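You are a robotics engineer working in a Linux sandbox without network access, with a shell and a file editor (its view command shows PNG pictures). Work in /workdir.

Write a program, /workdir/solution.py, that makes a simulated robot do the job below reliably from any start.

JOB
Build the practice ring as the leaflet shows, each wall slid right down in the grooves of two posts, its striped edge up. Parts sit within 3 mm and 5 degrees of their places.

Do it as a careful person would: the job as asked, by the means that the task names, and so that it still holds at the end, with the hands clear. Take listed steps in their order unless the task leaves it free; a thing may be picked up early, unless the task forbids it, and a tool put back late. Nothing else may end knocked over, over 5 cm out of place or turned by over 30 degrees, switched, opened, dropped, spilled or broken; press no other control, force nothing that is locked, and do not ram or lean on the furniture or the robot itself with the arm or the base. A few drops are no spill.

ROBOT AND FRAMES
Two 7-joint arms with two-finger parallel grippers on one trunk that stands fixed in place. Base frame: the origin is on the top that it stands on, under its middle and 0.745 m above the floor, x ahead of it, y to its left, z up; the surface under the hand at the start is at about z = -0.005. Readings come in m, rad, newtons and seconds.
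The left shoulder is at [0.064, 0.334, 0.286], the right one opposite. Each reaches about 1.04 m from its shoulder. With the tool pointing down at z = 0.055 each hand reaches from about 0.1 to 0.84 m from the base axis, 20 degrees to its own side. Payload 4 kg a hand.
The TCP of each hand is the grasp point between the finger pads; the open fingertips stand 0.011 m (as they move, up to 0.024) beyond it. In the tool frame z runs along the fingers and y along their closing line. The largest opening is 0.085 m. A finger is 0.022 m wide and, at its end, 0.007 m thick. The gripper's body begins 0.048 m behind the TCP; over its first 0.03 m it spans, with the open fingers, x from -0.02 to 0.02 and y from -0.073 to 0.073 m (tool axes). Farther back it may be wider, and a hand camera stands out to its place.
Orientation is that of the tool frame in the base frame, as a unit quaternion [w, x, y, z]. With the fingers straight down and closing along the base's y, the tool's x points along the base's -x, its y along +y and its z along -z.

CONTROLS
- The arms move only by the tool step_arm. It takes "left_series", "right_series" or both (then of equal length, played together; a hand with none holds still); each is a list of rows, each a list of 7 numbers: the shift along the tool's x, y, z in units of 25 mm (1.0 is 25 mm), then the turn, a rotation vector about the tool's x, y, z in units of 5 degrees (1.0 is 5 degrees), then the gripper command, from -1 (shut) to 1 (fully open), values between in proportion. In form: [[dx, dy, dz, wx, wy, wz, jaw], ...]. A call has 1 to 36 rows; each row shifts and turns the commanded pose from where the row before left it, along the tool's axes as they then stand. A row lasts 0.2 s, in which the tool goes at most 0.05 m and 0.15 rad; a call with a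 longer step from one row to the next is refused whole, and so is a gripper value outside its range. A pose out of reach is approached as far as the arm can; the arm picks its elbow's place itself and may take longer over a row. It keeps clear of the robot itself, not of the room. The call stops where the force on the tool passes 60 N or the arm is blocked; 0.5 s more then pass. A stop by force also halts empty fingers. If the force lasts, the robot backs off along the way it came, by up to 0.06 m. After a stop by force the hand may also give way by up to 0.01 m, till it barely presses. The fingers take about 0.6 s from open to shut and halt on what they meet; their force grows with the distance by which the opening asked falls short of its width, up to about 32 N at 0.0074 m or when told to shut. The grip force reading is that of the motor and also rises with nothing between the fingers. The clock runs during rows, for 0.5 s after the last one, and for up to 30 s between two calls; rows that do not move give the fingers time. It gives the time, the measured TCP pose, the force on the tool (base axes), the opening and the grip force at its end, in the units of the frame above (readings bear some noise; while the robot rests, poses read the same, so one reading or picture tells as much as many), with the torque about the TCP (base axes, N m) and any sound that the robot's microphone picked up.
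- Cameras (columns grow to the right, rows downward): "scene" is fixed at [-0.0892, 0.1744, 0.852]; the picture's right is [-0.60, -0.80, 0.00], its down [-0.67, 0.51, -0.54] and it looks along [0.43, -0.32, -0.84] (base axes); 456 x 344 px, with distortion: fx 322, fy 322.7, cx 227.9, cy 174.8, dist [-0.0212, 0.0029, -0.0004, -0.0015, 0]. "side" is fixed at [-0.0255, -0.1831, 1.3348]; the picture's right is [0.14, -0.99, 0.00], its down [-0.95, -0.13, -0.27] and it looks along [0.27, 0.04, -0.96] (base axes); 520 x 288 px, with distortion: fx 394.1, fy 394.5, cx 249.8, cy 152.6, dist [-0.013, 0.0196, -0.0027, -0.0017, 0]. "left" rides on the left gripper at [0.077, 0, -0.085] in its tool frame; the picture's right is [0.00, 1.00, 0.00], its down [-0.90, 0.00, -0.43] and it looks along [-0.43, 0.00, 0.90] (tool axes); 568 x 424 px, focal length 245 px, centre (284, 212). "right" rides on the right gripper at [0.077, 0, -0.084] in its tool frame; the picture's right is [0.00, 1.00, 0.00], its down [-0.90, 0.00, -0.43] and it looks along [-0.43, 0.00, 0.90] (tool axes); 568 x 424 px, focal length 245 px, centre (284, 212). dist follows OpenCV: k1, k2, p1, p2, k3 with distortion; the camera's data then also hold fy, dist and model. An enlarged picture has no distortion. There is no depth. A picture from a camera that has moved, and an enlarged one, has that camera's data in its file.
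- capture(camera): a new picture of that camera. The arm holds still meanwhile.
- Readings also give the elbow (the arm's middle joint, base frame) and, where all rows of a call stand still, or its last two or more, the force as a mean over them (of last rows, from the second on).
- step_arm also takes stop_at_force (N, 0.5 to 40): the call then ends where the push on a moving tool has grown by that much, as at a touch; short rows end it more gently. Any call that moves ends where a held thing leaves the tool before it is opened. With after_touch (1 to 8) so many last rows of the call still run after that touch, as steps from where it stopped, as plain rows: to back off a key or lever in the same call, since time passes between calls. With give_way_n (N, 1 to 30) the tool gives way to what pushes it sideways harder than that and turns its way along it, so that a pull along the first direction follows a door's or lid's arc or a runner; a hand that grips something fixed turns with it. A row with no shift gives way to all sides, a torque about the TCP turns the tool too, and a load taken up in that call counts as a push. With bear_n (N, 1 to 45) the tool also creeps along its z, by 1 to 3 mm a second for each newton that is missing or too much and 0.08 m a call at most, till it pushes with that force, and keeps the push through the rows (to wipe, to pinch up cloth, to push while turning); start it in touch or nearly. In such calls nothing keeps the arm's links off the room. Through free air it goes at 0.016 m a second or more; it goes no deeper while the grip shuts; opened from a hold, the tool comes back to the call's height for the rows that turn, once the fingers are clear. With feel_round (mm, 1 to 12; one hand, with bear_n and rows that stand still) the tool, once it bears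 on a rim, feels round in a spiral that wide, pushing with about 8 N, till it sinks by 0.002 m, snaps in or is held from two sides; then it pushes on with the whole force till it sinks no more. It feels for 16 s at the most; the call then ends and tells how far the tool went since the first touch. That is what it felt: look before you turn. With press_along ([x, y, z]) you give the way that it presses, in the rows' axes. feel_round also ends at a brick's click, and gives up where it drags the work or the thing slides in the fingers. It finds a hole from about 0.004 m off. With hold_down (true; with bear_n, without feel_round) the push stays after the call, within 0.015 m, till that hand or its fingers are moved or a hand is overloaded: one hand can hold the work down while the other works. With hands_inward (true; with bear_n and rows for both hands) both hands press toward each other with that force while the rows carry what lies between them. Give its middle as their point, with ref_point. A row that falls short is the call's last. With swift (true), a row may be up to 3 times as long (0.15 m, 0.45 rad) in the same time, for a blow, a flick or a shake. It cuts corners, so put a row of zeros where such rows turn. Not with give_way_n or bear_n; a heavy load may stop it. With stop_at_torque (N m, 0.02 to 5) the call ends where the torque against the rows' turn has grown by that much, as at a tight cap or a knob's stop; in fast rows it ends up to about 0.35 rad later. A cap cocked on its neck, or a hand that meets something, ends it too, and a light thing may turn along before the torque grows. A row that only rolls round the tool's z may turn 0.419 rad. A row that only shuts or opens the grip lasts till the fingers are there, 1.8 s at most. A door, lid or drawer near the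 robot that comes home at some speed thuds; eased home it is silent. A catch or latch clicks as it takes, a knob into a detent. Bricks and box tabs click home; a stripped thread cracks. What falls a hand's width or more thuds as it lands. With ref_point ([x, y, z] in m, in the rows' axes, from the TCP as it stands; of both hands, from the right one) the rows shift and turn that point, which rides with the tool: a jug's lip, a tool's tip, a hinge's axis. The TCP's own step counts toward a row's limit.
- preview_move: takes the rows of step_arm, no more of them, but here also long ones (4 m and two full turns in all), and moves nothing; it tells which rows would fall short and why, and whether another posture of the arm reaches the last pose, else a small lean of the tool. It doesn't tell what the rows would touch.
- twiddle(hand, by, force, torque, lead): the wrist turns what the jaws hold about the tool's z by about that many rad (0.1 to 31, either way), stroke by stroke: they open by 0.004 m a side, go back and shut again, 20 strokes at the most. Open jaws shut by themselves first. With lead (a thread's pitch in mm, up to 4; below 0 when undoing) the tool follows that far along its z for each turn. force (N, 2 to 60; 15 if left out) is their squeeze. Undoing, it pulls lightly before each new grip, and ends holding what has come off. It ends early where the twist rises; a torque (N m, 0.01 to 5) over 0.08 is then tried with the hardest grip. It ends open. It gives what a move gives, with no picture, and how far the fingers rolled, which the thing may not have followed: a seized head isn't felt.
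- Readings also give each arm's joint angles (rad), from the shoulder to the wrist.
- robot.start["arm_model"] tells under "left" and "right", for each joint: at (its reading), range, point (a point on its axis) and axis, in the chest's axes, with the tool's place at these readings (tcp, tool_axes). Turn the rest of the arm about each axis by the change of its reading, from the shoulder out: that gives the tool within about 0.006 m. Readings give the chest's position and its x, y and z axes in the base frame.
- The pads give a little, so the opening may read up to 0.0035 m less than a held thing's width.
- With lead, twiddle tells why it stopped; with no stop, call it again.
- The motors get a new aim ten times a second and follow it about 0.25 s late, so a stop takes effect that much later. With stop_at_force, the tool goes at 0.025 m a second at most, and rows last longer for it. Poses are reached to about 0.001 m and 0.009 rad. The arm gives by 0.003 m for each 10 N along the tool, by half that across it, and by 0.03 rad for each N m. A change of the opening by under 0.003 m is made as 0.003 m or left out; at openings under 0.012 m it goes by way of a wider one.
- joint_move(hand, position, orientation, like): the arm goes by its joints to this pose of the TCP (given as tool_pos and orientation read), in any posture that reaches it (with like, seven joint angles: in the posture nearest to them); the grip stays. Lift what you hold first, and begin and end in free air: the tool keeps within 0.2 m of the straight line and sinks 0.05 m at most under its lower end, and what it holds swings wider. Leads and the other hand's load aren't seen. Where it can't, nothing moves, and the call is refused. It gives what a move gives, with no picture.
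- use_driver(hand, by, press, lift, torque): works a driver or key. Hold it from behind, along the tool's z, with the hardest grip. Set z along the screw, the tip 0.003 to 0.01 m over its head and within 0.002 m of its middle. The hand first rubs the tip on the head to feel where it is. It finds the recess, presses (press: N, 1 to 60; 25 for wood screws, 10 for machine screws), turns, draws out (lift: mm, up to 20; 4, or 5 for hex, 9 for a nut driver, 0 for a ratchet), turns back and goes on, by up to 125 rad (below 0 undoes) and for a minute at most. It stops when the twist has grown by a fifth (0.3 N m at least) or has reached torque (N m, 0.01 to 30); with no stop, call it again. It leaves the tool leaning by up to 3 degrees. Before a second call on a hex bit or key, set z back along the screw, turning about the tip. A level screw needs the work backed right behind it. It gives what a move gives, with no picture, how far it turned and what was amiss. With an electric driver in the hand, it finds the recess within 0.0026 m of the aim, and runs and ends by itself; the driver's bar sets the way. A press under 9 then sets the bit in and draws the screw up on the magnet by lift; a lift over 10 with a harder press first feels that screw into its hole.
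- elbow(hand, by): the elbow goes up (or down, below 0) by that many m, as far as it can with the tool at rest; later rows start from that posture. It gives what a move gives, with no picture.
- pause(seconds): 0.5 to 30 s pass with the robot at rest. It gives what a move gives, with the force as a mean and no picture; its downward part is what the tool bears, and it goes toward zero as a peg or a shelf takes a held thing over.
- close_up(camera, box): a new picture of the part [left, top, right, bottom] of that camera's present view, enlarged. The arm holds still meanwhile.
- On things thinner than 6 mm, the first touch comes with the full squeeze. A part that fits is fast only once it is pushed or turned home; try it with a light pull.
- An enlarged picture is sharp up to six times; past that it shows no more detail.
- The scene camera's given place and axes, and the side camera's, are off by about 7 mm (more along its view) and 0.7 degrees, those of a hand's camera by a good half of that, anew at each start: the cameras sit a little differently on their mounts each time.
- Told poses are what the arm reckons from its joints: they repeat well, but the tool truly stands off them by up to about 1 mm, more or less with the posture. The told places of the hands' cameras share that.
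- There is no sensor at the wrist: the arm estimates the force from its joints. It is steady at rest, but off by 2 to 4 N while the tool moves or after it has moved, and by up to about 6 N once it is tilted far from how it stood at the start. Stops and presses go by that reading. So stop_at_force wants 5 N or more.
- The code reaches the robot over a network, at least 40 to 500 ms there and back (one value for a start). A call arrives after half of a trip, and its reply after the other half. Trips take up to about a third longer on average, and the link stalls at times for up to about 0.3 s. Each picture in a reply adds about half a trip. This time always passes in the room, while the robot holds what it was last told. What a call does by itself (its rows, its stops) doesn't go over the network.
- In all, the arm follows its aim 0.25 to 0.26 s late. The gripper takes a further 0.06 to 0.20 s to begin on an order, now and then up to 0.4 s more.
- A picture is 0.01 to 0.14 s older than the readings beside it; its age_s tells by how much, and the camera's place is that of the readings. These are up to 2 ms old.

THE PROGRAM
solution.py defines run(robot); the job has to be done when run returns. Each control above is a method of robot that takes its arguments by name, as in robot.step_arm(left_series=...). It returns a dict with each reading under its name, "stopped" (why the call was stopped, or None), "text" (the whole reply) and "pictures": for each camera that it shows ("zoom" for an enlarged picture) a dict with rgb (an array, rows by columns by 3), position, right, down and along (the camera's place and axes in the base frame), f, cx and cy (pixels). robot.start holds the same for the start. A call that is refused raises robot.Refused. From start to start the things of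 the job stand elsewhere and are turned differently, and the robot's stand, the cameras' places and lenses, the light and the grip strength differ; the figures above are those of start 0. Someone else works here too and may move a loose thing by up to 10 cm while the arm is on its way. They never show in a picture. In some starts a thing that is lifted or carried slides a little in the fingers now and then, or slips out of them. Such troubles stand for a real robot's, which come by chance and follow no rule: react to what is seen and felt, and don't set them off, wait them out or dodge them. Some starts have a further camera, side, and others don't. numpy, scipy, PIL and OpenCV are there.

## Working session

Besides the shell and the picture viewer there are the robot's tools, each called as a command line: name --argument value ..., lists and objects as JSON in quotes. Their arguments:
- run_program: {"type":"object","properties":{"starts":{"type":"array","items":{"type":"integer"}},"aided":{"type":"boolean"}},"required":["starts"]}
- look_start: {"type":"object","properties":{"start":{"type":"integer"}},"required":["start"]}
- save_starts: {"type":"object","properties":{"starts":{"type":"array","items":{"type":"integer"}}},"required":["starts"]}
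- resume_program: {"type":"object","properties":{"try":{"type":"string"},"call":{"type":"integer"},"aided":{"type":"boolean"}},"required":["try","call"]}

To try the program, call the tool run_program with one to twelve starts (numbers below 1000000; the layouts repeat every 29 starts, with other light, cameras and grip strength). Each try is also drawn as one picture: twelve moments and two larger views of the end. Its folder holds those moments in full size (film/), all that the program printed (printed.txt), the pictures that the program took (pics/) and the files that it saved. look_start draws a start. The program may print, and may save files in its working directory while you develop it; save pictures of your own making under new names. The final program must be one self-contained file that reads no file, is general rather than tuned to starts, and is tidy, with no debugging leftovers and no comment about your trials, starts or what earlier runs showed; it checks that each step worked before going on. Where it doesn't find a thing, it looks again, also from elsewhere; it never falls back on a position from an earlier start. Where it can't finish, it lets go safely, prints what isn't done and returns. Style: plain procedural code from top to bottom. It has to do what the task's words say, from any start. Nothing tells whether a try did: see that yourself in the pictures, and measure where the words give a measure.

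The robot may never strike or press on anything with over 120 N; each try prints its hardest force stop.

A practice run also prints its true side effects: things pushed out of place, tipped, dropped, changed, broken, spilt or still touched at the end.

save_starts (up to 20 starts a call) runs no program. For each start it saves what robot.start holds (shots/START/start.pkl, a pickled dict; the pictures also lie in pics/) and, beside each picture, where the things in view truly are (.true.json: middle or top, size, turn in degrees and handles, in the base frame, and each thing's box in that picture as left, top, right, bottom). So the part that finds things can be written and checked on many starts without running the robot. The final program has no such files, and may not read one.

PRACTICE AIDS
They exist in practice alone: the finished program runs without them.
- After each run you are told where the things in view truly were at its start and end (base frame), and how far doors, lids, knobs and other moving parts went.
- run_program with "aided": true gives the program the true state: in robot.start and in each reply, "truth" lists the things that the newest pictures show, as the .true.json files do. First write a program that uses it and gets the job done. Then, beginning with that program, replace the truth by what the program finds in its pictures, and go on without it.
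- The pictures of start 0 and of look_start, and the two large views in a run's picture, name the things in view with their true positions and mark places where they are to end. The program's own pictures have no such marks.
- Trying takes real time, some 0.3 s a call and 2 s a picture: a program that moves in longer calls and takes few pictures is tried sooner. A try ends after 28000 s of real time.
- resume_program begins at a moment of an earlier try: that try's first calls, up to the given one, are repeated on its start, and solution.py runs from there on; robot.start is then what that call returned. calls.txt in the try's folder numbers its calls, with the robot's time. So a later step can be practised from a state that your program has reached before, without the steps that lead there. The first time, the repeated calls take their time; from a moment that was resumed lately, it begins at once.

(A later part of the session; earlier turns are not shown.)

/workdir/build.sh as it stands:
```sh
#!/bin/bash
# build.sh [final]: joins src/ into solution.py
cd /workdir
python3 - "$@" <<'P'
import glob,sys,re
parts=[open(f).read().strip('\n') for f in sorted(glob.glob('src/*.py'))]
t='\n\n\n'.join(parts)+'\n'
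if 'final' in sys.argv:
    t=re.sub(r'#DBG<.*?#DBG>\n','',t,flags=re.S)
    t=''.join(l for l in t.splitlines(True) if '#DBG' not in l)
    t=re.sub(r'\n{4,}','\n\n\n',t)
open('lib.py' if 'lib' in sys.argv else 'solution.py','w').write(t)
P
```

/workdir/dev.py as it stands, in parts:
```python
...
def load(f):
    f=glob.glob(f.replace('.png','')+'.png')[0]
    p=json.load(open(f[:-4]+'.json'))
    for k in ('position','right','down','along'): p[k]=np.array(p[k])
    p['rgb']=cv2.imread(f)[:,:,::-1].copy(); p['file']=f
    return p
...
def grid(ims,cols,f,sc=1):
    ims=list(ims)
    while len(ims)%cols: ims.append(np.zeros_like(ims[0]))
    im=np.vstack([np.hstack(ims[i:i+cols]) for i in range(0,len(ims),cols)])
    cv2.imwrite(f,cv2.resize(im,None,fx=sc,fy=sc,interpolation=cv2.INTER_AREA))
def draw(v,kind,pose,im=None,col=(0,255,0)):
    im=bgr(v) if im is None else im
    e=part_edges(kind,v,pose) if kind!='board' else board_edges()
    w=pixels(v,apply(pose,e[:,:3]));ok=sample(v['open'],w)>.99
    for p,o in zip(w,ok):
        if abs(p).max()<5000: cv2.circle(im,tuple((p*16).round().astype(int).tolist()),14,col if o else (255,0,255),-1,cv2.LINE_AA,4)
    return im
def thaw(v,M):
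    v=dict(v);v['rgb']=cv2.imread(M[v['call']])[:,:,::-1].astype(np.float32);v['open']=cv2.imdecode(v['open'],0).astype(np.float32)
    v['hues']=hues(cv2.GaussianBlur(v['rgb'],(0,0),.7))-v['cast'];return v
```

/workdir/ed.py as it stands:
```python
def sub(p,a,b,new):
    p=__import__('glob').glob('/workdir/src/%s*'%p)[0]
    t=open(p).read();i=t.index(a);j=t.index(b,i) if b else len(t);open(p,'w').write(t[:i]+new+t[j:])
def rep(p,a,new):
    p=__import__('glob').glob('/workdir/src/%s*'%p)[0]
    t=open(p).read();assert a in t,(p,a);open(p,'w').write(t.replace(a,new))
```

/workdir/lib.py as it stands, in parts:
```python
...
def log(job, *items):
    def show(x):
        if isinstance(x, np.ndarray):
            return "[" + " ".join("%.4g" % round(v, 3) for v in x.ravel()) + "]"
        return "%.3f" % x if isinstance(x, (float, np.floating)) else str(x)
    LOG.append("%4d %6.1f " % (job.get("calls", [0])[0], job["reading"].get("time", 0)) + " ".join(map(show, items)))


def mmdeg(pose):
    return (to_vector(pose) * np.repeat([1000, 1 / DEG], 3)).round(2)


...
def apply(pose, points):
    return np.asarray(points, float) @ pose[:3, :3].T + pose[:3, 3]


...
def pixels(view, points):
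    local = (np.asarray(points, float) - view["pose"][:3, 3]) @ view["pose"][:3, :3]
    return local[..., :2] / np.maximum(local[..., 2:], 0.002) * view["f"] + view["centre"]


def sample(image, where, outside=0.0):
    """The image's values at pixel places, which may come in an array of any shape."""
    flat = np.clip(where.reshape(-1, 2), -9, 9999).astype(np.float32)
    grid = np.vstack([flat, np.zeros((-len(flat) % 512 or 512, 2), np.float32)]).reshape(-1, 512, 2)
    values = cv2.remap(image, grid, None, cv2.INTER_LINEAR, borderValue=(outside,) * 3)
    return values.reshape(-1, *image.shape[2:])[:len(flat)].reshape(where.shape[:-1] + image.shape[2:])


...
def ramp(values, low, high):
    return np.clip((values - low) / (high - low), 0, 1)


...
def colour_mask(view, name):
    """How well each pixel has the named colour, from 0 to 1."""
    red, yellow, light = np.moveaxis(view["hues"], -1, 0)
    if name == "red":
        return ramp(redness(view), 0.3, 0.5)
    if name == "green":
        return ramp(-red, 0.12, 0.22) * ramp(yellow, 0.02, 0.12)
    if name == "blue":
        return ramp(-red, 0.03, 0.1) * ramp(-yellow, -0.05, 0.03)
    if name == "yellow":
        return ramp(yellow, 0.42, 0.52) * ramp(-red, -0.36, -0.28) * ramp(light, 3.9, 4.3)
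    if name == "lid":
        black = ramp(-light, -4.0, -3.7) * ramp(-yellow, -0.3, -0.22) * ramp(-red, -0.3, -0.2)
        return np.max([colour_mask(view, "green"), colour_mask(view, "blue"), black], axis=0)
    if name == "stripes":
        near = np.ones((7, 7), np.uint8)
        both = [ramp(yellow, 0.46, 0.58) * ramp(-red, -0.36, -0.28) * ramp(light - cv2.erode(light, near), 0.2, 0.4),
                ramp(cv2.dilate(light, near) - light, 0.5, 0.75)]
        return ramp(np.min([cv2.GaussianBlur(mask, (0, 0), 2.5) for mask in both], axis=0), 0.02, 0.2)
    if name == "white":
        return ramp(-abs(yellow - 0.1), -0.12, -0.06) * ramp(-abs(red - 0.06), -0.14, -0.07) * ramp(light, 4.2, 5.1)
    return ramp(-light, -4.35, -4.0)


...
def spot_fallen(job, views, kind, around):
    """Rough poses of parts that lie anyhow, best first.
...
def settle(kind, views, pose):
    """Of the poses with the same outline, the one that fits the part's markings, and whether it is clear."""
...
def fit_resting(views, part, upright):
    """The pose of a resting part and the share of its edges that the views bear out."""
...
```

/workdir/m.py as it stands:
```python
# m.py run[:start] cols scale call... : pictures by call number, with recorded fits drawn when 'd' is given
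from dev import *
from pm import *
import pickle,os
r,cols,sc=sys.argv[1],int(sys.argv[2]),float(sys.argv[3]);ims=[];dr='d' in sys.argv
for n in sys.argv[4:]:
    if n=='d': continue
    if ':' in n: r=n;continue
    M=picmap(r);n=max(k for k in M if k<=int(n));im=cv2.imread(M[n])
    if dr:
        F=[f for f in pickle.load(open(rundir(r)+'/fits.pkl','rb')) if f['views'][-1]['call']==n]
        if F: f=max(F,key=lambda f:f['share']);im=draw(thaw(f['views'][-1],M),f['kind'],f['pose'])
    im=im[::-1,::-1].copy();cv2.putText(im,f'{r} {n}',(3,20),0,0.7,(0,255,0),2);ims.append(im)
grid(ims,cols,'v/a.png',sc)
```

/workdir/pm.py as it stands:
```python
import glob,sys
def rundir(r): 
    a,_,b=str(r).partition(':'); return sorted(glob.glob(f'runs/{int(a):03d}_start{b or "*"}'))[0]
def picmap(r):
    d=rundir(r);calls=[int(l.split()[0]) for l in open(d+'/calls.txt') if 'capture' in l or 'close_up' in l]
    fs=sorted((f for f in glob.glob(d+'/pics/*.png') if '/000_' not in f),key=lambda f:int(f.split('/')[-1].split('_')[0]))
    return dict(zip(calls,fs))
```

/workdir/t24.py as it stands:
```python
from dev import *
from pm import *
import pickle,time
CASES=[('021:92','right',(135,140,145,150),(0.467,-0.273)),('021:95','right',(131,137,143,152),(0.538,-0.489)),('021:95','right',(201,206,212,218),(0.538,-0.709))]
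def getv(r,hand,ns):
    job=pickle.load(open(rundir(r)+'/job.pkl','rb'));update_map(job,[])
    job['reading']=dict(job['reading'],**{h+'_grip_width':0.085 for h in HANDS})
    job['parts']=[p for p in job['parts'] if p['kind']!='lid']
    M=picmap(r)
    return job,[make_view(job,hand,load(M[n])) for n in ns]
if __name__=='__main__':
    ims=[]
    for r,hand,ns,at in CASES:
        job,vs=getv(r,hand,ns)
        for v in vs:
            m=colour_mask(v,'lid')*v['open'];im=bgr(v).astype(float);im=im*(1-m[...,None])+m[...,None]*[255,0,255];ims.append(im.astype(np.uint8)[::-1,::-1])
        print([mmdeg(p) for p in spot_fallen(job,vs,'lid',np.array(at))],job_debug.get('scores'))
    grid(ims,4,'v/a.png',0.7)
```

View /workdir/v/a.png

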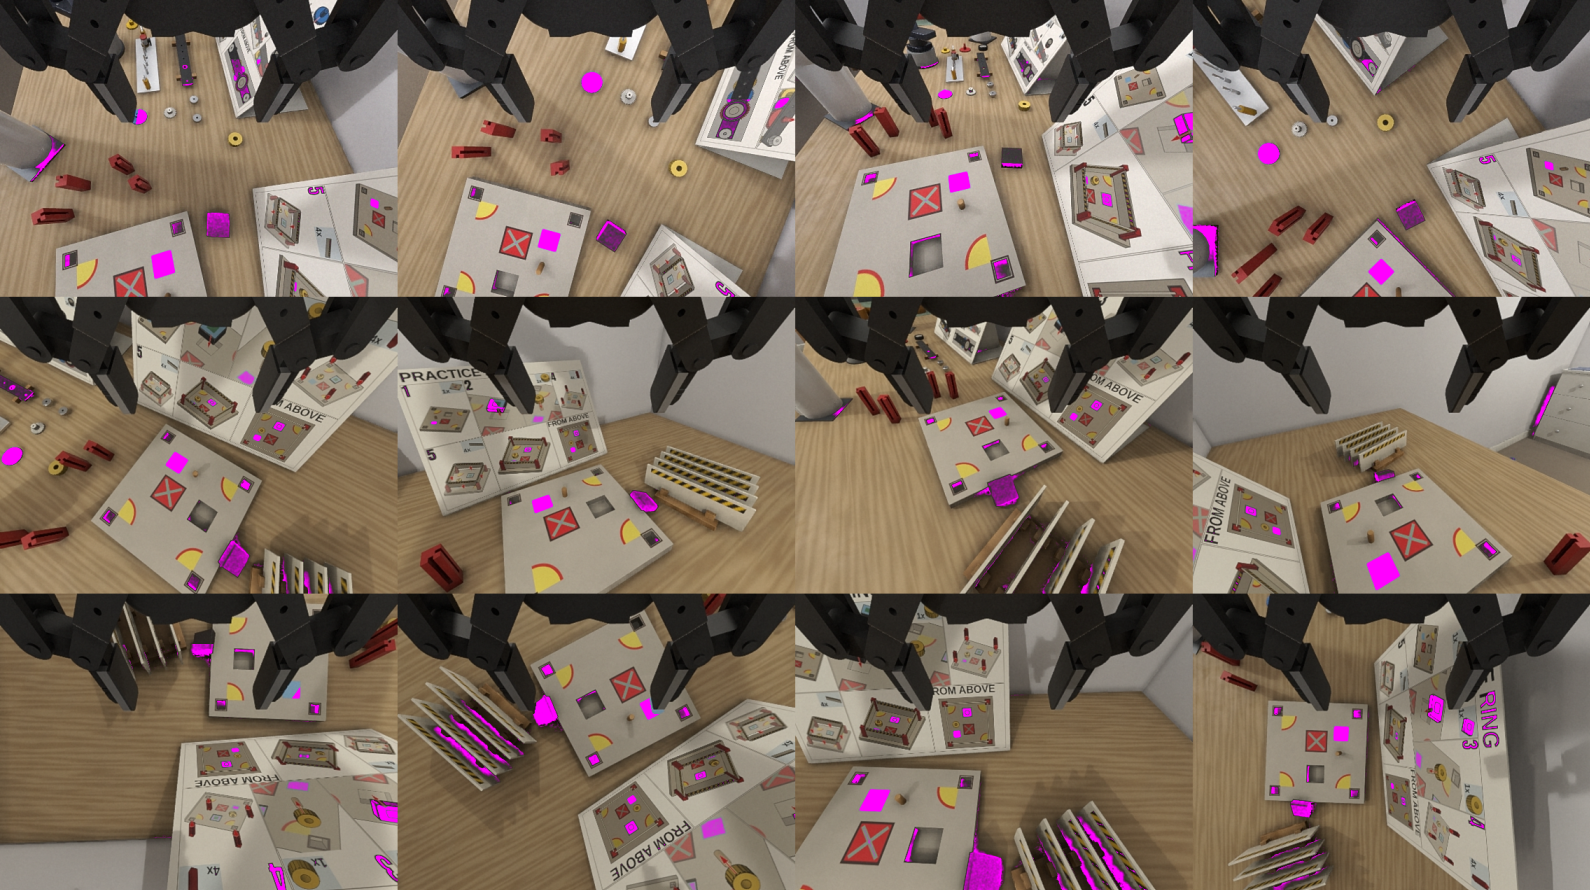

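```bash
cd /workdir && cat src/40* | sed -n 60,99p; cat > t25.py <<'E'
from t24 import *
P={0:[(218,224),(611,235),(1012,155),(1410,215)],1:[(234,556),(643,500),(1005,490),(1383,472)],2:[(203,648),(546,712),(985,870),(1302,808)]}
for i,(r,hand,ns,at) in enumerate(CASES):
    job,vs=getv(r,hand,ns)
    print('table',job['table hues'],'cast',job['cast'][hand])
    for v,(x,y) in zip(vs,P[i]):
        x,y=int(x/.7)%568,int(y/.7)%424;x,y=567-x,423-y
        h=v['hues'][y-3:y+4,x-3:x+4].reshape(-1,3)
        b=sample(v['hues'],pixels(v,apply(job['board'],[(0.06,0,0),(0,-.07,0),(0.06,0.05,0),(-0.06,0.06,0)])))
        print(h.mean(0),h.std(0),'board',np.median(b,0),'median',np.median(v['hues'][v['open']>0],0))
E
python3 t25.py
```

```text
def fit_board(view, guess, rough=False, lean=0.01):
    """The board's pose in one view, or None where its print doesn't match."""
    edges = board_edges()
    reaches = np.array([9, 6, 4, 2, 1, 0.7] if rough else [2.5, 1.2, 0.7]) * MM
    pose, share = fit_edges([view], guess, lambda *_: edges, reaches, np.array([0.01, 0.01, 0.005, lean, lean, 0.05]))
    job_debug["board share"] = share  #DBG
    return pose if share > 0.5 else None


def best_quarter_turn(views, board):
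    """The board's pose, turned by quarters so that the most of its print matches."""
    edges = board_edges()
    return max((board @ frame(yaw=k * np.pi / 2) for k in range(4)),
               key=lambda pose: fit_edges(views, pose, lambda *_: edges, [1.5 * MM], np.full(6, MM))[1])


def calibrate_on_board(views, boards):
    """The camera's mounting error and the board's pose that make the views agree."""
    in_camera = [inv(view["pose"]) @ board for view, board in zip(views, boards)]
    level = frame(boards[-1][:3, 3], yaw_of(boards[-1]))

    def misses(guess):
        board, error = level @ from_vector(guess[:6]), from_vector(guess[6:])
        each = [to_vector(inv(board) @ view["told"] @ error @ seen) / [2e-4, 2e-4, 3e-4, 1.2e-3, 1.2e-3, 6e-4]
                for view, seen in zip(views, in_camera)]
        return np.concatenate(each + [guess[3:5] / 0.003, guess[6:9] / 0.004, guess[9:] / 0.008])

    best = least_squares(misses, np.zeros(12), x_scale=1e-3)
    return from_vector(best.x[6:]), level @ from_vector(best.x[:6]), np.abs(best.fun[:-8]).max()


def colour_cast(views, board):
    """How this camera's hues differ from the typical ones, judged by the board's grey."""
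    points = ground_grid((-0.12, -0.12), (0.12, 0.12), 0.006, 0).reshape(-1, 3)
    points = apply(board, points[np.all(board_colours(points) == GREY, axis=1)])
    values = [hues(sample(view["rgb"], pixels(view, points)))[sample(view["open"], pixels(view, points)) > 0.99]
              for view in views]
    return np.median(np.vstack(values), axis=0) - hues(GREY)
table [0.1705 0.281  4.764 ] cast [-0.0156 -0.0429  0.1053]
[0.0874 0.0428 3.8378] [0.0139 0.0135 0.0202] board [0. 0. 0.] median [0.1533 0.2307 4.8049]
[0.0925 0.0417 3.931 ] [0.0156 0.0211 0.0275] board [0.0607 0.0985 5.096 ] median [0.1611 0.2651 4.8515]
[0.0744 0.0409 4.02  ] [0.0093 0.0088 0.012 ] board [0.0584 0.097  5.0942] median [0.077  0.1122 4.9506]
[0.0809 0.0506 3.9163] [0.0143 0.0149 0.0171] board [0. 0. 0.] median [0.1552 0.2449 4.7673]
table [0.1777 0.2915 4.756 ] cast [-0.0001  0.0203 -0.0869]
[0.107  0.0721 3.8426] [0.0124 0.0143 0.0175] board [0.0602 0.0967 5.1221] median [0.1618 0.2677 4.8454]
[0.0931 0.0829 3.8678] [0.0132 0.011  0.0244] board [0.0608 0.0966 5.1505] median [0.0739 0.1188 4.9536]
[0.1124 0.0527 3.8837] [0.0079 0.0135 0.0176] board [0.0616 0.0937 5.1817] median [0.1609 0.2735 4.9011]
[0.1244 0.1287 4.0621] [0.0461 0.0884 0.1146] board [0.0622 0.0935 5.1337] median [0.0675 0.1052 4.9878]
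table [0.1777 0.2915 4.756 ] cast [-0.0001  0.0203 -0.0869]
[0.0955 0.0865 3.7674] [0.0129 0.0137 0.0597] board [0.0577 0.0891 4.9492] median [0.0993 0.1437 4.7786]
[0.1061 0.0749 3.6211] [0.0133 0.0142 0.0201] board [0.0613 0.0946 5.0455] median [0.1108 0.1642 4.7258]
[0.1105 0.0705 3.7773] [0.0204 0.0191 0.0162] board [0.0318 0.0432 2.5377] median [0.1085 0.1592 4.7359]
[0.0968 0.0855 3.7553] [0.014  0.0157 0.0564] board [0.0621 0.0919 5.043 ] median [0.0636 0.1054 4.8363]
```

```bash
cd /workdir && python3 - <<'E'
from ed import *
rep('50','black = ramp(-light, -4.0, -3.7) * ramp(-yellow, -0.3, -0.22) * ramp(-red, -0.3, -0.2)',
 'black = ramp(-light, -4.45, -4.25) * ramp(-yellow - 0.12 * light, -0.7, -0.63) * ramp(-red, -0.3, -0.2)')
E
./build.sh lib; python3 t24.py
```

```text
[array([ 507.99, -258.96,    0.65,  170.55,   41.04,    1.95])] [0.74]
[array([ 555.42, -589.21,   14.48, -131.38,   89.87,   37.09])] [0.78]
[array([ 554.34, -587.37,   17.87, -107.45,   94.22,   45.44])] [0.78]
```

View /workdir/v/a.png

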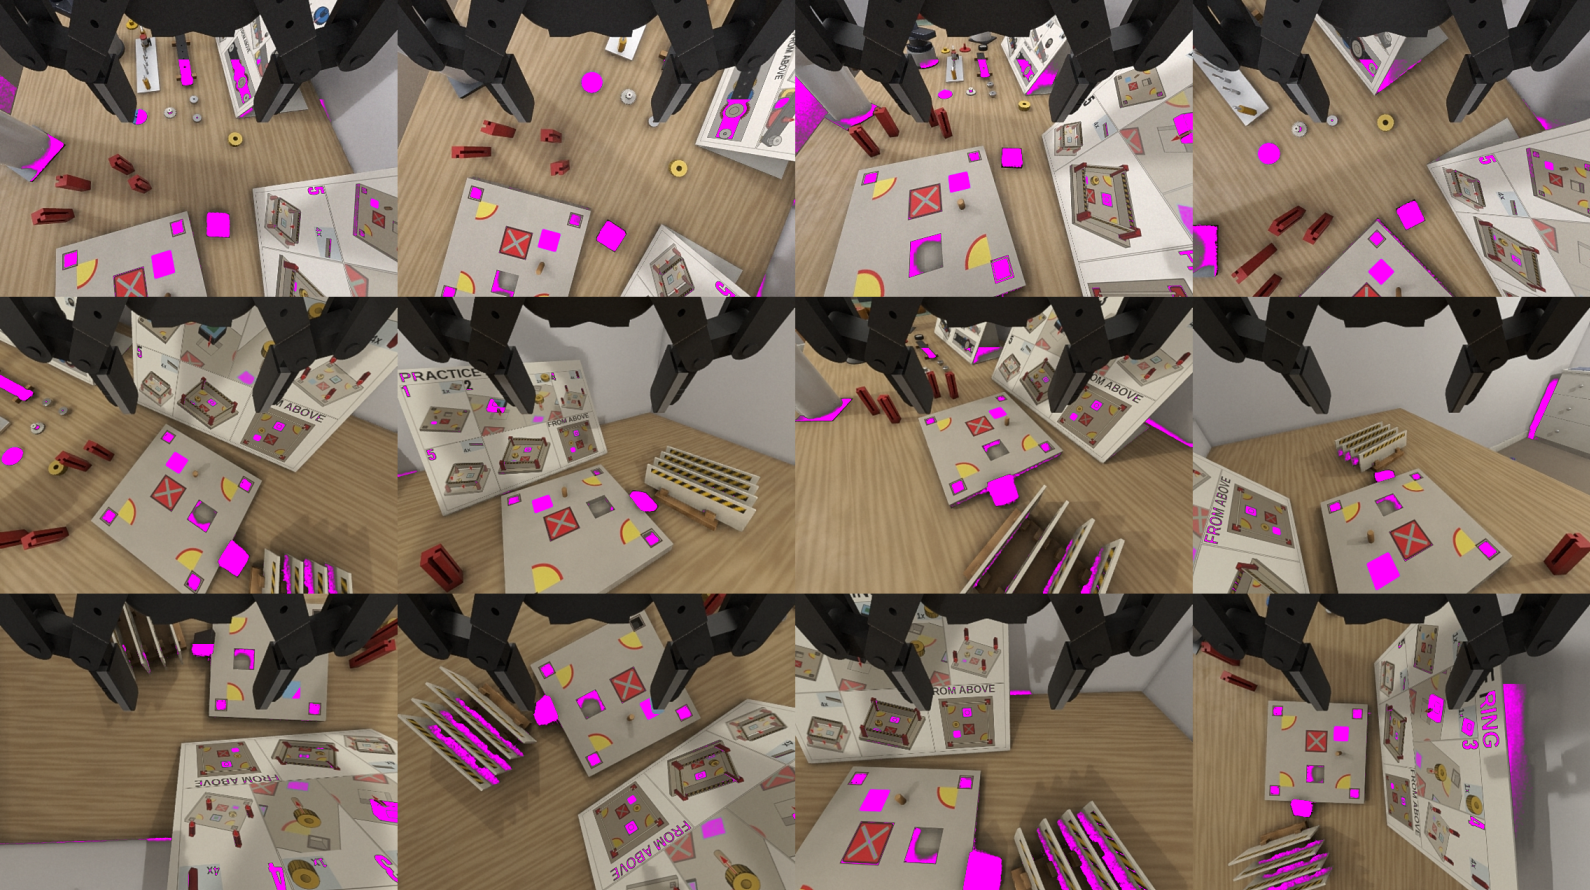

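```bash
cd /workdir && cat > t26.py <<'E'
from t24 import *
job,vs=getv('021:95','right',(131,137,143,152))
g=spot_fallen(job,vs,'lid',np.array((0.538,-0.489)))[0]
M=picmap('021:95')
F=[f for f in pickle.load(open(rundir('021:95')+'/fits.pkl','rb')) if f['views'][-1]['call']==234][0]
V=[thaw(v,M) for v in F['views']]
for n in (2,3):
    t=time.time();pose,share=fit_resting(V[:n],{'kind':'lid','pose':g},False);print(mmdeg(pose),share,mmdeg(settle('lid',V[:n],pose)[0]),time.time()-t)
grid([draw(v,'lid',pose) for v in V],3,'v/a.png',.8)
E
python3 t26.py; sed -n '/^ 665/,$p' runs/021_start99/log.txt | grep -v "sight\|held" | cut -c1-150 | head -150
```

```text
[ 554.69 -588.97   14.   -132.02   88.11   37.57] 0.8557692307692307 [ 554.69 -588.97   14.   -132.02   88.11   37.57] 0.47034716606140137
[ 554.89 -589.06   14.48 -132.01   88.14   35.28] 0.8685897435897436 [ 554.89 -589.06   14.48 -132.01   88.14   35.28] 0.6638481616973877
 665 1170.8 LOST wall [0.301 -0.067 0.137]
 670 1175.7 inspect wall left 1 1.000 [255.9 -231.9 35.25 -0.02 -0.04 168.8]
 677 1189.8 inspect wall left 2 0.977 [255.7 -231.8 34.58 -0.03 -0.06 168.8]
 700 1232.7 fallen wall [1.0, 0.95, 0.95, 0.95]
 700 1232.7 noted wall [274.4 -40.2 26.07 37.7 -72.18 -110]
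 712 1252.0 inspect wall left 2 0.982 [274.1 -40.88 26.05 38.2 -72.91 -109.5]
 718 1261.4 inspect wall left 3 0.905 [274.3 -40.81 25.95 38.15 -73 -109.5]
 718 1261.4 fallen wall [1.0, 0.95, 0.95, 0.95]
 718 1261.4 PLAN wall None pass right 8.050 [274.3 -40.81 25.95 38.15 -73 -109.5] [-75 13 2 0 136 -118]
 735 1320.2 gripped 0.056 0.056 [2.2 -0.4 -0.6 0.08 0.29 0.06]
 737 1323.1 PLAN pass wall 4 left 2.222 [360 120 274.2 -29.18 59.67 159.8]
 752 1369.7 gripped 0.004 0.004 [-1.7 -0.9 -1 0.08 -0.12 0.54]
 767 1401.1 board 1.000 [-0.08 -0.25 0.62 0.1 0.3 -0.07]
 768 1404.0 bring [-100 0 91] off [0.2 -0.02 0.16 0.11 0.2 0.23] [-0.6 -1.1 -2.3 0.19 0.05 -0.11]
 769 1406.2 bring [-100 0 84.5] off [-0.09 0.29 0.39 0.11 0.32 0.23] [0 -0.6 -1.1 0.16 -0.05 -0.14]
 770 1410.6 short left the force on the tool changed by as much as was asked [-0.03 0.49 21.31 -0.2 0.67 -0]
 770 1410.6 bring [-100 0 26] off [-0.04 0.48 21.47 0.19 0.67 -0] [-0.1 -1.7 -1.1 0.32 -0.03 -0.14]
 777 1423.8 board 1.000 [-0.24 0.24 -0.41 -0.1 -0.25 0.05]
 778 1423.8 misfit wall 4 0.109 [-0.12 -0 -5.31 0 0.54 -0]
 783 1434.9 board 0.870 [0.56 -0.4 -0.66 0.05 -0.35 -0.09]
 784 1434.9 misfit wall 4 0.090 [0.81 0.03 11.15 0 -0.12 -0]
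 790 1447.9 board 1.000 [-0.46 0.58 0.33 -0.11 0.27 0.06]
 791 1447.9 misfit wall 4 0.085 [-0.28 -0 0.3 0 0.02 -0]
 796 1452.6 inspect wall left 1 0.859 [307.8 41.26 40.45 0.27 -0.13 170.2]
 803 1466.2 inspect wall left 2 0.344 [293.1 44.78 54.15 0.27 -0.13 170.2]
 825 1505.5 noted wall [477 220.6 34.41 0 0 21]
 830 1510.8 inspect wall left 1 0.068 [493.6 227.5 34.41 -0 -0 19.62]
 830 1510.8 fallen wall [0.36, 0.33, 0.32, 0.63, 0.62, 0.62]
 830 1510.8 noted wall [283.6 47.62 70.35 -27.55 3.82 169.2]
 841 1527.7 inspect wall left 2 0.809 [283.2 48.48 69.6 -27.93 1.16 169.6]
 848 1544.0 inspect wall left 3 0.687 [283.1 48.42 69.5 -28.02 1.08 169.6]
 848 1544.0 fallen wall [0.36, 0.33, 0.32, 0.63, 0.62, 0.62]
 848 1544.0 PLAN wall wall 4 left 0.492 [283.1 48.42 69.5 -28.02 1.08 169.6] [-17 0 29 0 168 0]
 858 1574.1 gripped 0.004 0.004 [0.2 -2.9 -0.2 0.61 0.05 0]
 864 1581.0 board 0.998 [-0.1 -0.48 0.06 0.19 0.05 0.02]
 865 1584.1 bring [-100 0 91] off [-0.35 0.01 0.15 -0.05 -0.3 -0] [0.8 -1.8 -3.1 0.38 0.33 -0.12]
 866 1586.3 bring [-100 0 84.5] off [0.11 0.26 -0.15 -0.04 -0.3 -0.11] [0.9 -2.6 -2.1 0.43 0.28 -0.15]
 867 1592.2 bring [-100 0 26] off [-0.47 0.23 2.78 0.28 -0.04 0.03] [-0.8 -4.4 4 0.38 0.26 -0.09]
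 873 1602.4 board 1.000 [0.18 0.63 0.15 -0.1 -0.03 0.03]
 874 1602.4 misfit wall 4 0.910 [0.3 -0 1.24 0 0.1 -0]
 874 1602.4 PLAN wall wall 2 left 0.368 [255.7 -231.8 34.58 -0.03 -0.06 168.8] [12 -0 25 180 -0 0]
 883 1630.9 gripped 0.004 0.004 [-0.8 -2.2 -1.2 0.44 -0.1 0]
 889 1638.6 LOST wall [0.254 -0.196 0.128]
 894 1645.8 inspect wall left 1 1.000 [235.1 -338 35.15 -0.02 -0.03 168.7]
 906 1665.3 inspect wall left 2 0.964 [234.8 -337.9 34.37 -0.02 -0.05 168.7]
 916 1681.2 inspect wall left 1 1.000 [242.1 -302.6 34.98 -0.03 -0.05 168.7]
 927 1697.5 inspect wall left 2 0.977 [241.9 -302.6 34.53 -0.03 -0.07 168.7]
 954 1746.4 noted wall [264.1 -189.6 34.62 0 0 171]
 959 1752.3 inspect wall left 1 0.423 [277.1 -188 34.61 0 0 169.8]
 966 1760.6 inspect wall left 2 0.644 [257.3 -183.3 40.98 -0 0.01 171.7]
 976 1783.0 inspect wall left 3 0.456 [239.7 -187.1 33.52 -0.03 -0.02 171.8]
 983 1794.5 inspect wall left 4 0.332 [238.9 -185.7 34.99 -0.01 -0.01 171.7]
 983 1794.5 fallen wall [1.0, 0.74, 0.73, 0.73]
 983 1794.5 noted wall [256.3 -202.2 8.45 -4.83 -65.17 159.7]
 995 1814.5 inspect wall left 2 0.633 [256.6 -201.5 8.96 -5.53 -73.18 156.3]
1003 1832.0 inspect wall left 3 0.556 [256.6 -202.8 7.64 -4.95 -67.31 158.6]
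1009 1842.4 inspect wall left 4 0.632 [256.8 -200.6 9.95 -5.84 -78.3 153.8]
1009 1842.4 fallen wall [1.0, 0.74, 0.73, 0.73]
1009 1842.4 PLAN wall wall 2 left 0.573 [241.9 -302.6 34.53 -0.03 -0.07 168.7] [-12 0 25 0 180 0]
1018 1886.8 gripped 0.004 0.004 [-1.5 -2.8 -1.5 0.51 -0.16 -0.04]
1026 1903.2 board 1.000 [-0.03 0.18 0.9 0.03 -0.16 -0.03]
1027 1906.1 bring [100 -0 91] off [-0.13 0.68 -0.19 0.02 0.19 0.24] [-1.9 -1.6 -2.8 0.39 -0.38 -0.11]
1028 1908.3 bring [100 -0 84.5] off [0.05 0.2 0.01 0.02 0.19 0.24] [-1.3 -1.3 -1.6 0.23 -0.23 -0.17]
1029 1914.0 short left the force on the tool changed by as much as was asked [-1 0.32 6.85 -0.05 0.39 0.11]
1029 1914.0 bring [100 -0 26] off [-0.88 -0.28 6.92 -0.05 -0.39 0.11] [-0.5 -1.5 0.8 0.54 0.03 0.06]
1038 1934.1 board 1.000 [0.06 -0.45 -0.84 0.05 0.2 -0.01]
1039 1934.1 misfit wall 2 0.910 [-0.15 0 0.9 0 -0.14 0]
1039 1934.1 PLAN wall wall 1 right 1.436 [234.8 -337.9 34.37 -0.02 -0.05 168.7] [-17 0 29 0 168 0]
1055 1989.2 gripped 0.004 0.004 [2.9 0.3 0.6 -0.1 0.42 0.16]
1062 1999.3 board 0.998 [0.07 -0.61 -0.07 -0.14 -0.03 -0.02]
1063 2002.4 bring [0 -100 91] off [0.26 0.05 0.12 -0.17 -0.04 -0.09] [2.1 0.9 -2.3 -0.16 0.32 0.03]
1064 2004.7 bring [0 -100 84.5] off [-0.09 0.46 1.26 -0.13 0.53 -0.16] [1.4 0.2 2 0.13 0.12 0.01]
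1065 2008.0 short right the force on the tool changed by as much as was asked [7.12 -0.11 34.28 -0.25 -0.45 -0.28]
1065 2008.0 bring [0 -100 26] off [-0.06 0.25 34.88 -0.18 0.45 -0.33] [2.4 0.2 0.3 0 0.32 0.01]
1066 2010.4 bring [0 -100 116] off [-0.33 -0.44 -0.18 0.25 -0.74 0.28] [3 0.5 -1.2 -0.06 0.46 -0.13]
1067 2010.4 board 1.000 [0.06 -0.15 -0.2 -0.02 0 0]
1068 2013.5 bring [0 -100 91] off [-0.68 -0.1 -0.07 -0.02 -0.2 0.25] [1.5 -0.4 -1.8 0.05 0.2 0.2]
1069 2015.8 bring [0 -100 84.5] off [-0.61 -0.47 0.03 -0.02 -0.2 0.25] [2 0.1 -1.8 -0.16 0.23 0.2]
1070 2019.0 short right the force on the tool changed by as much as was asked [6.78 1.01 34.82 0.08 -0.22 0.17]
1070 2019.0 bring [0 -100 26] off [-0.53 -0.75 35.41 0.04 0.22 0.18] [2.1 -0.7 -0.3 0.04 0.23 0.03]
1071 2021.5 bring [0 -100 116] off [-0.18 -0.06 -0.19 0.22 -0.1 0.27] [1.5 1.9 -1 -0.26 0.33 -0.07]
1072 2021.5 board 0.998 [-0.15 0.07 0.37 -0.01 0.03 -0]
1073 2024.6 bring [0 -99.1 91] off [0.14 0.06 0.02 0.23 -0.12 0.28] [0.8 1.2 -1.2 -0.04 0.18 0.06]
1074 2026.9 bring [0 -99.1 84.5] off [0.08 -0.02 -0.88 0.23 -0.12 0.28] [0 2 -2.1 -0.23 -0.03 0.08]
1075 2030.1 short right the force on the tool changed by as much as was asked [7.07 -0.06 33.96 0.27 -0.03 0.22]
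1075 2030.1 bring [0 -99.1 26] off [-0.09 0.33 34.67 0.22 0.04 0.27] [0.8 0.7 0.6 -0.05 0.13 0.03]
1076 2032.6 bring [0 -100 116] off [-0.19 -0.59 0.2 -0.29 -0.08 -0.27] [-0.7 1 -2.2 -0.09 -0.09 -0.04]
1077 2032.6 board 1.000 [-0.03 0.06 -0.26 -0.02 -0.01 -0]
1078 2035.7 bring [0 -100.9 91] off [-0.11 -0.81 0.03 -0.27 -0.07 -0.26] [0.9 1.1 -1.7 -0.16 0.16 0.03]
1079 2037.9 bring [0 -100.9 84.5] off [-0.41 -0.73 -0.17 -0.27 -0.07 -0.26] [1.8 0.6 -0.1 -0.09 0.29 0.06]
1080 2041.2 short right the force on the tool changed by as much as was asked [7.07 1.38 34.27 -0.32 0.07 -0.2]
1080 2041.2 bring [0 -100.9 26] off [-0.17 -1.22 35.03 -0.27 -0.07 -0.26] [-0.5 0.6 -0.4 -0.09 -0.06 0.05]
1081 2043.8 bring [0 -100 116] off [0.49 0.41 0.35 0.1 -0.13 0.1] [2.3 0.3 -3.3 -0.05 0.25 -0.13]
1082 2043.8 board 1.000 [0.14 -0.04 0.2 0.02 -0.04 -0.01]
1083 2046.9 bring [1 -100 91] off [-0.37 0.53 0.5 0.17 -0.16 0.12] [1.2 0.1 -0.5 0 0.18 0.11]
1084 2049.2 bring [1 -100 84.5] off [0.22 0.74 -0.09 0.17 -0.16 0.12] [0.4 0.9 -1.4 -0.15 0.07 0.09]
1085 2052.2 short right the force on the tool changed by as much as was asked [7.23 -0.15 36.96 0.2 0.33 -0.01]
1085 2052.2 bring [1 -100 26] off [-0.6 0.36 37.75 0.19 -0.33 0.04] [0.6 0.3 -0.5 -0.03 0.09 0.1]
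1086 2054.7 bring [0 -100 116] off [1.63 -0.41 -0.24 0.01 -0.01 0.03] [0.7 1.9 -1.1 -0.3 0.14 -0.07]
1087 2054.7 board 1.000 [0.01 0.02 -0.08 -0.03 0.01 -0.01]
1088 2057.8 bring [-1 -100 91] off [-0.33 -1.34 -0.22 0.04 -0.02 0.04] [1.1 0.4 -0.8 -0.05 0.2 0.14]
1089 2060.0 bring [-1 -100 84.5] off [0.12 -0.84 -1.11 0.04 -0.02 0.04] [1.1 2.1 -1.5 -0.27 0.25 0.08]
1090 2063.0 short right the force on the tool changed by as much as was asked [7.57 0.51 37.12 0.14 0.1 0.1]
1090 2063.0 bring [-1 -100 26] off [-0.27 -0.26 37.91 0.11 -0.1 0.12] [0.1 0.3 -0.3 -0.08 0.11 0.08]
1091 2065.4 bring [0 -100 116] off [0.53 -0.65 -0.31 0.04 -0.02 0.04] [0.7 0.8 -1.4 -0.11 0.08 -0.03]
1092 2065.4 board 1.000 [-0.05 -0.4 -0.02 -0 0.01 0.01]
1093 2068.5 bring [0 -98.2 91] off [0.23 -0.56 -0.52 -0.01 0.44 0.1] [0.8 2.1 -1 -0.3 0.18 0.05]
1094 2070.8 bring [0 -98.2 84.5] off [-0.02 -0.77 -0.92 -0.01 0.44 0.1] [1.6 1.4 -0.8 -0.24 0.31 0.05]
1095 2073.7 short right the force on the tool changed by as much as was asked [7.36 0.12 37.09 0.04 -0.12 0.09]
1095 2073.7 bring [0 -98.2 26] off [-0.44 0.14 37.77 0.02 0.12 0.1] [1.3 0.5 -1.4 -0.02 0.25 0.18]
1096 2076.2 bring [0 -100 116] off [1.23 -0.48 0.09 -0.06 0.04 0.09] [0.9 0.5 -1.4 -0.1 0.14 -0.12]
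1097 2076.2 board 1.000 [-0.04 0.33 -0.07 0.03 0.03 0.02]
1098 2079.3 bring [0 -101.8 91] off [0.53 0.43 0.32 -0.09 0 0.07] [1.7 -0.2 -0.8 0.09 0.28 0.02]
1099 2081.6 bring [0 -101.8 84.5] off [0.76 -0.32 -0.08 -0.09 0 0.07] [1.4 0.4 -2.6 -0.01 0.19 0.13]
1100 2084.6 short right the force on the tool changed by as much as was asked [8 0.34 36.76 -0 -0.09 0.08]
1100 2084.6 bring [0 -101.8 26] off [0.25 -0.09 37.59 -0.02 0.09 0.08] [1.5 0.8 -2 -0.13 0.31 0.06]
1101 2087.0 bring [0 -100 116] off [0.48 -0.13 -0.08 -0.09 0 0.07] [2.2 0.3 -2.1 -0.1 0.22 -0.11]
1102 2087.0 board 1.000 [-0.07 -0.08 0.05 -0.03 -0.02 -0.01]
1103 2090.1 bring [2 -100 91] off [0.19 -0.1 -0.07 -0.06 0.02 0.08] [0.7 0.5 -3.5 -0.14 0.15 0.11]
1104 2092.6 bring [2 -100 84.5] off [-0.16 -0.33 -0.27 -0.06 0.02 0.08] [0.3 -0.2 -2.4 0.09 0.04 0.15]
1105 2095.5 short right the force on the tool changed by as much as was asked [7.82 0.59 36.61 -0.03 0.14 0.08]
1105 2095.5 bring [2 -100 26] off [0.08 -0.33 37.47 -0.05 -0.14 0.08] [2 0.3 0.9 -0.04 0.22 0.09]
1106 2097.9 bring [0 -100 116] off [0.6 -0.12 -0.07 -0.06 0.02 0.08] [0.7 3 -2.4 -0.51 0.05 -0.01]
1107 2097.9 board 1.000 [-0 0.03 -0 0.01 -0.01 -0]
1108 2101.0 bring [-2 -100 91] off [0.95 -0.69 -0.26 -0.07 0.03 0.08] [1.9 1.4 -1 -0.17 0.32 0.13]
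1109 2103.3 bring [-2 -100 84.5] off [0.56 -0.62 -0.96 -0.07 0.03 0.08] [0.5 0 0.7 0.04 0.18 0.14]
1110 2106.3 short right the force on the tool changed by as much as was asked [7.88 0.73 37.22 0.01 -0.28 0.08]
1110 2106.3 bring [-2 -100 26] off [0.06 -0.47 37.97 -0.01 0.28 0.08] [0.6 1.3 -0.3 -0.15 0.08 0.14]
1111 2108.8 bring [0 -100 116] off [0.79 0.21 -0.08 0.08 -0.21 -0.48] [-0.3 -1.5 -2.8 0.23 -0.03 0.03]
1116 2117.5 short right the force on the tool changed by as much as was asked [9.26 -0.62 43.71 0.25 0.16 -0.5]
1124 2130.1 inspect wall right 1 0.806 [241.8 -266.2 67.6 0.69 0.42 169.3]
1131 2142.9 inspect wall right 2 0.349 [253.9 -268.1 78.05 0.69 0.41 169.3]
1163 2200.4 noted wall [546.6 32.11 34.58 0 0 6]
1163 2200.4 noted wall [248.7 -231.9 34.58 0 0 10.5]
1168 2206.3 inspect wall right 1 0.172 [562.1 35.75 35.43 -0 -0 3.75]
1174 2215.3 inspect wall right 1 0.839 [248.5 -231.1 34.46 -0 -0 10.36]
1180 2226.7 inspect wall right 2 0.613 [275.4 -226.4 40.71 -0.01 0 10.37]
1180 2226.7 PLAN wall wall 1 left 0.882 [275.4 -226.4 40.71 -0.01 0 10.37] [-12 0 25 0 180 0]
1194 2279.7 short left the force on the tool changed by as much as was asked [-0.7 2.28 8.99 -0.91 -0.08 0.26]
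1200 2286.3 inspect wall left 1 1.000 [245.5 -232.2 41.21 -0.01 0 10.41]
1206 2294.5 inspect wall left 2 0.736 [245.8 -232.2 41.02 -0.02 -0 10.39]
1206 2294.5 PLAN wall wall 1 left 0.782 [245.8 -232.2 41.02 -0.02 -0 10.39] [12 -0 25 180 -0 0]
1213 2337.9 short left the force on the tool changed by as much as was asked [0.53 -1.4 11.99 0.44 0.04 -0.32]
1219 2347.0 inspect wall left 1 0.839 [246 -232.8 40.96 -0.02 -0 10.5]
1224 2352.4 inspect wall left 2 0.646 [274.6 -227.5 41.69 -0.03 -0.01 10.52]
1224 2352.4 PLAN wall wall 1 left 0.784 [274.6 -227.5 41.69 -0.03 -0.01 10.52] [12 -0 25 180 -0 0]
1233 2397.2 gripped 0.004 0.004 [0.4 -3.4 -1.4 0.43 -0.04 -0.07]
1240 2408.9 board 0.810 [88.74 -24.32 0.58 -0.05 -0.01 18.71]
1242 2421.1 bring [0 -100 91] off [0.32 0.62 -0.77 -0.02 -0.08 -0.09] [-0.7 -1.7 -1.2 0.43 -0.08 0.02]
1243 2423.3 bring [0 -100 84.5] off [0.42 0.53 0.33 -0.14 0.42 -0.09] [-0.4 -2.5 1.7 0.83 -0.07 -0.01]
```

View /workdir/v/a.png

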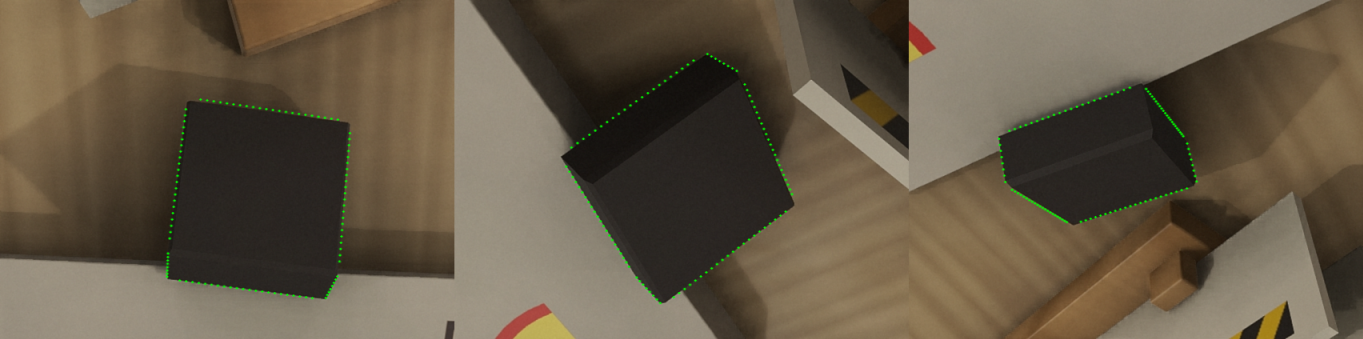

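```bash
cd /workdir && sed -n 1111,1164p runs/021_start99/calls.txt | cut -c1-140 | awk '{printf "%s | ", $0}'; python3 m.py 021:99 4 0.7 1062 1107 1124 1131 1136 1141 1147 1155 1163 777 783 790
```

```text
1111 2108.8 s step_arm | 1112 2109.7 s step_arm | 1113 2111.8 s joint_move | 1114 2113.8 s joint_move | 1115 2115.1 s step_arm | 1116 2117.5 s step_arm | 1117 2118.8 s step_arm | 1118 2120.4 s step_arm | 1119 2122.5 s step_arm | 1120 2125.8 s joint_move | 1121 2129.0 s joint_move | 1122 2130.1 s step_arm | 1123 2130.2 s close_up | 1124 2130.4 s capture | 1125 2131.9 s step_arm | 1126 2135.3 s joint_move | 1127 2138.6 s joint_move | 1128 2141.9 s joint_move | 1129 2142.9 s step_arm | 1130 2143.1 s close_up | 1131 2143.3 s capture | 1132 2145.4 s step_arm | 1133 2147.9 s joint_move | 1134 2150.5 s joint_move | 1135 2151.6 s step_arm | 1136 2151.8 s capture | 1137 2153.1 s step_arm | 1138 2155.4 s joint_move | 1139 2157.7 s joint_move | 1140 2158.9 s joint_move | 1141 2160.4 s joint_move | 1142 2161.9 s joint_move | 1143 2162.9 s step_arm | 1144 2163.1 s capture | 1145 2164.6 s step_arm | 1146 2166.1 s joint_move | 1147 2167.8 s joint_move | 1148 2171.0 s joint_move | 1149 2174.3 s joint_move | 1150 2177.5 s joint_move | 1151 2179.7 s joint_move | 1152 2181.8 s joint_move | 1153 2184.0 s joint_move | 1154 2185.1 s step_arm | 1155 2185.2 s capture | 1156 2186.6 s step_arm | 1157 2188.8 s joint_move | 1158 2191.6 s joint_move | 1159 2193.8 s joint_move | 1160 2197.8 s joint_move | 1161 2199.3 s joint_move | 1162 2200.4 s step_arm | 1163 2200.6 s capture | 1164 2203.2 s step_arm | 
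```

View /workdir/v/a.png

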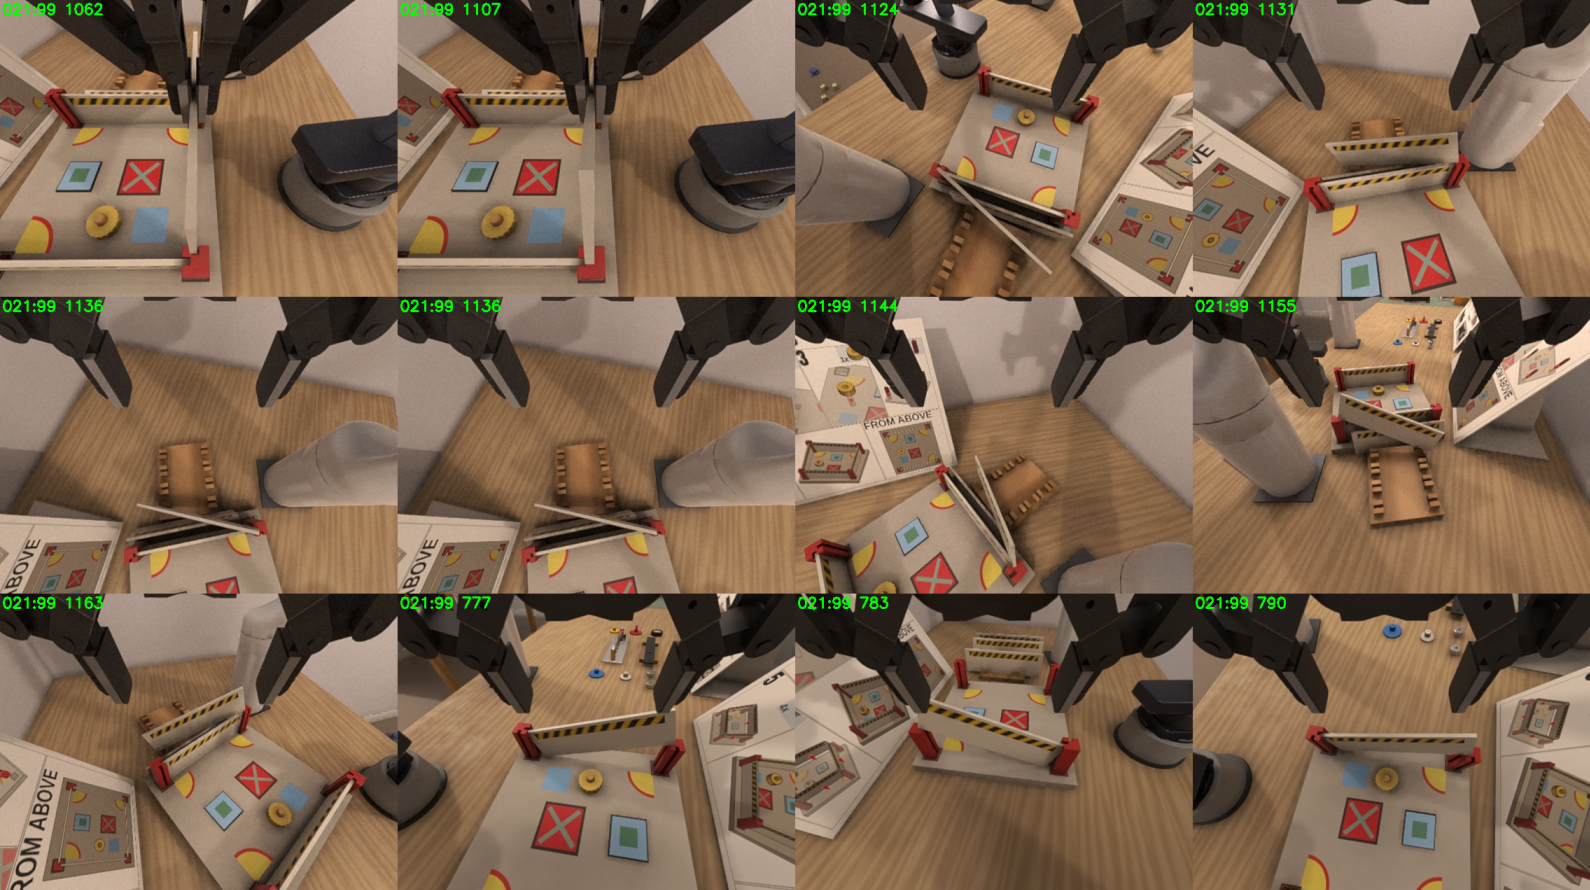

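```bash
cd /workdir && python3 - <<'E'
import glob,re
n=0
for f in sorted(glob.glob('runs/*/log.txt')):
    L=open(f).read().split('\n');out=[]
    for l in L:
        m=re.search(r'^ *(\d+).*bring \[\S+ \S+ (26)\] off \[\S+ \S+ (\S+)',l)
        if m:
            n+=1
            if float(m[3])>7: out.append(f'{m[1]}:{m[3]}')
        if re.search(r'bring \[\S+ \S+ 116\]',l): out.append('up')
        if 'LOST wall' in l: out.append('LOST')
    if out: print(f[5:-8],' '.join(out)[:200])
print(n)
E
grep -h " held " runs/01[4-9]*/log.txt runs/02*/log.txt | python3 -c "
import sys,re
for l in sys.stdin:
    m=re.search(r'held (\S+) \[(.*)\]',l)
    if m:
        v=list(map(float,m[2].split()))
        if max(map(abs,v))>3.5: print(m[1],v)
"
```

```text
009_start9 355:10.53
012_start12 LOST
014_start0 LOST LOST LOST LOST
014_start2 LOST LOST LOST LOST
014_start25 LOST LOST LOST
014_start5 LOST LOST LOST LOST
014_start9 LOST
015_start0 LOST LOST
015_start11 LOST LOST LOST
015_start5 LOST
016_start14 338:7.01
016_start15 LOST LOST LOST LOST LOST
018_start29 LOST up up up up up up up 956:46.71 up 961:47.16 up 966:48.11 up
018_start31 LOST
018_start35 LOST
018_start50 LOST
019_start32 LOST
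020_start59 LOST
020_start65 478:9.3
021_start101 LOST up
021_start93 LOST LOST
021_start97 LOST
021_start99 LOST 770:21.47 LOST 1065:34.88 up 1070:35.41 up 1075:34.67 up 1080:35.03 up 1085:37.75 up 1090:37.91 up 1095:37.77 up 1100:37.59 up 1105:37.47 up 1110:37.97 up 1244:18.13
203
0.890 [-1.53, -0.13, -0.43, 0.22, -4.91, -0.02]
1.000 [0.01, 0.01, -4.38, -0.03, 0.19, -0.01]
0.880 [-0.27, -0.18, -8.13, -0.19, -0.34, 0.01]
0.990 [0.86, 0.03, -14.44, -0.06, 0.0, 0.02]
0.900 [-0.16, -0.05, -13.06, -0.09, -0.09, -0.01]
0.800 [0.11, -0.23, -8.74, 5.31, -0.25, -0.04]
1.000 [0.0, -0.18, -4.89, 0.65, 0.06, -0.13]
0.950 [-0.79, -0.15, -3.61, -0.12, -0.6, -0.04]
0.840 [-6.26, -0.05, 1.64, 0.06, 10.12, 0.11]
0.950 [0.24, 0.32, 0.06, -0.04, 0.0, -4.94]
0.800 [-0.46, -0.21, -12.95, -0.28, 0.88, -0.02]
0.870 [-0.02, -2.76, -17.84, -10.77, 0.01, -0.02]
0.890 [0.02, 1.66, -0.98, -3.86, -0.22, -0.02]
```

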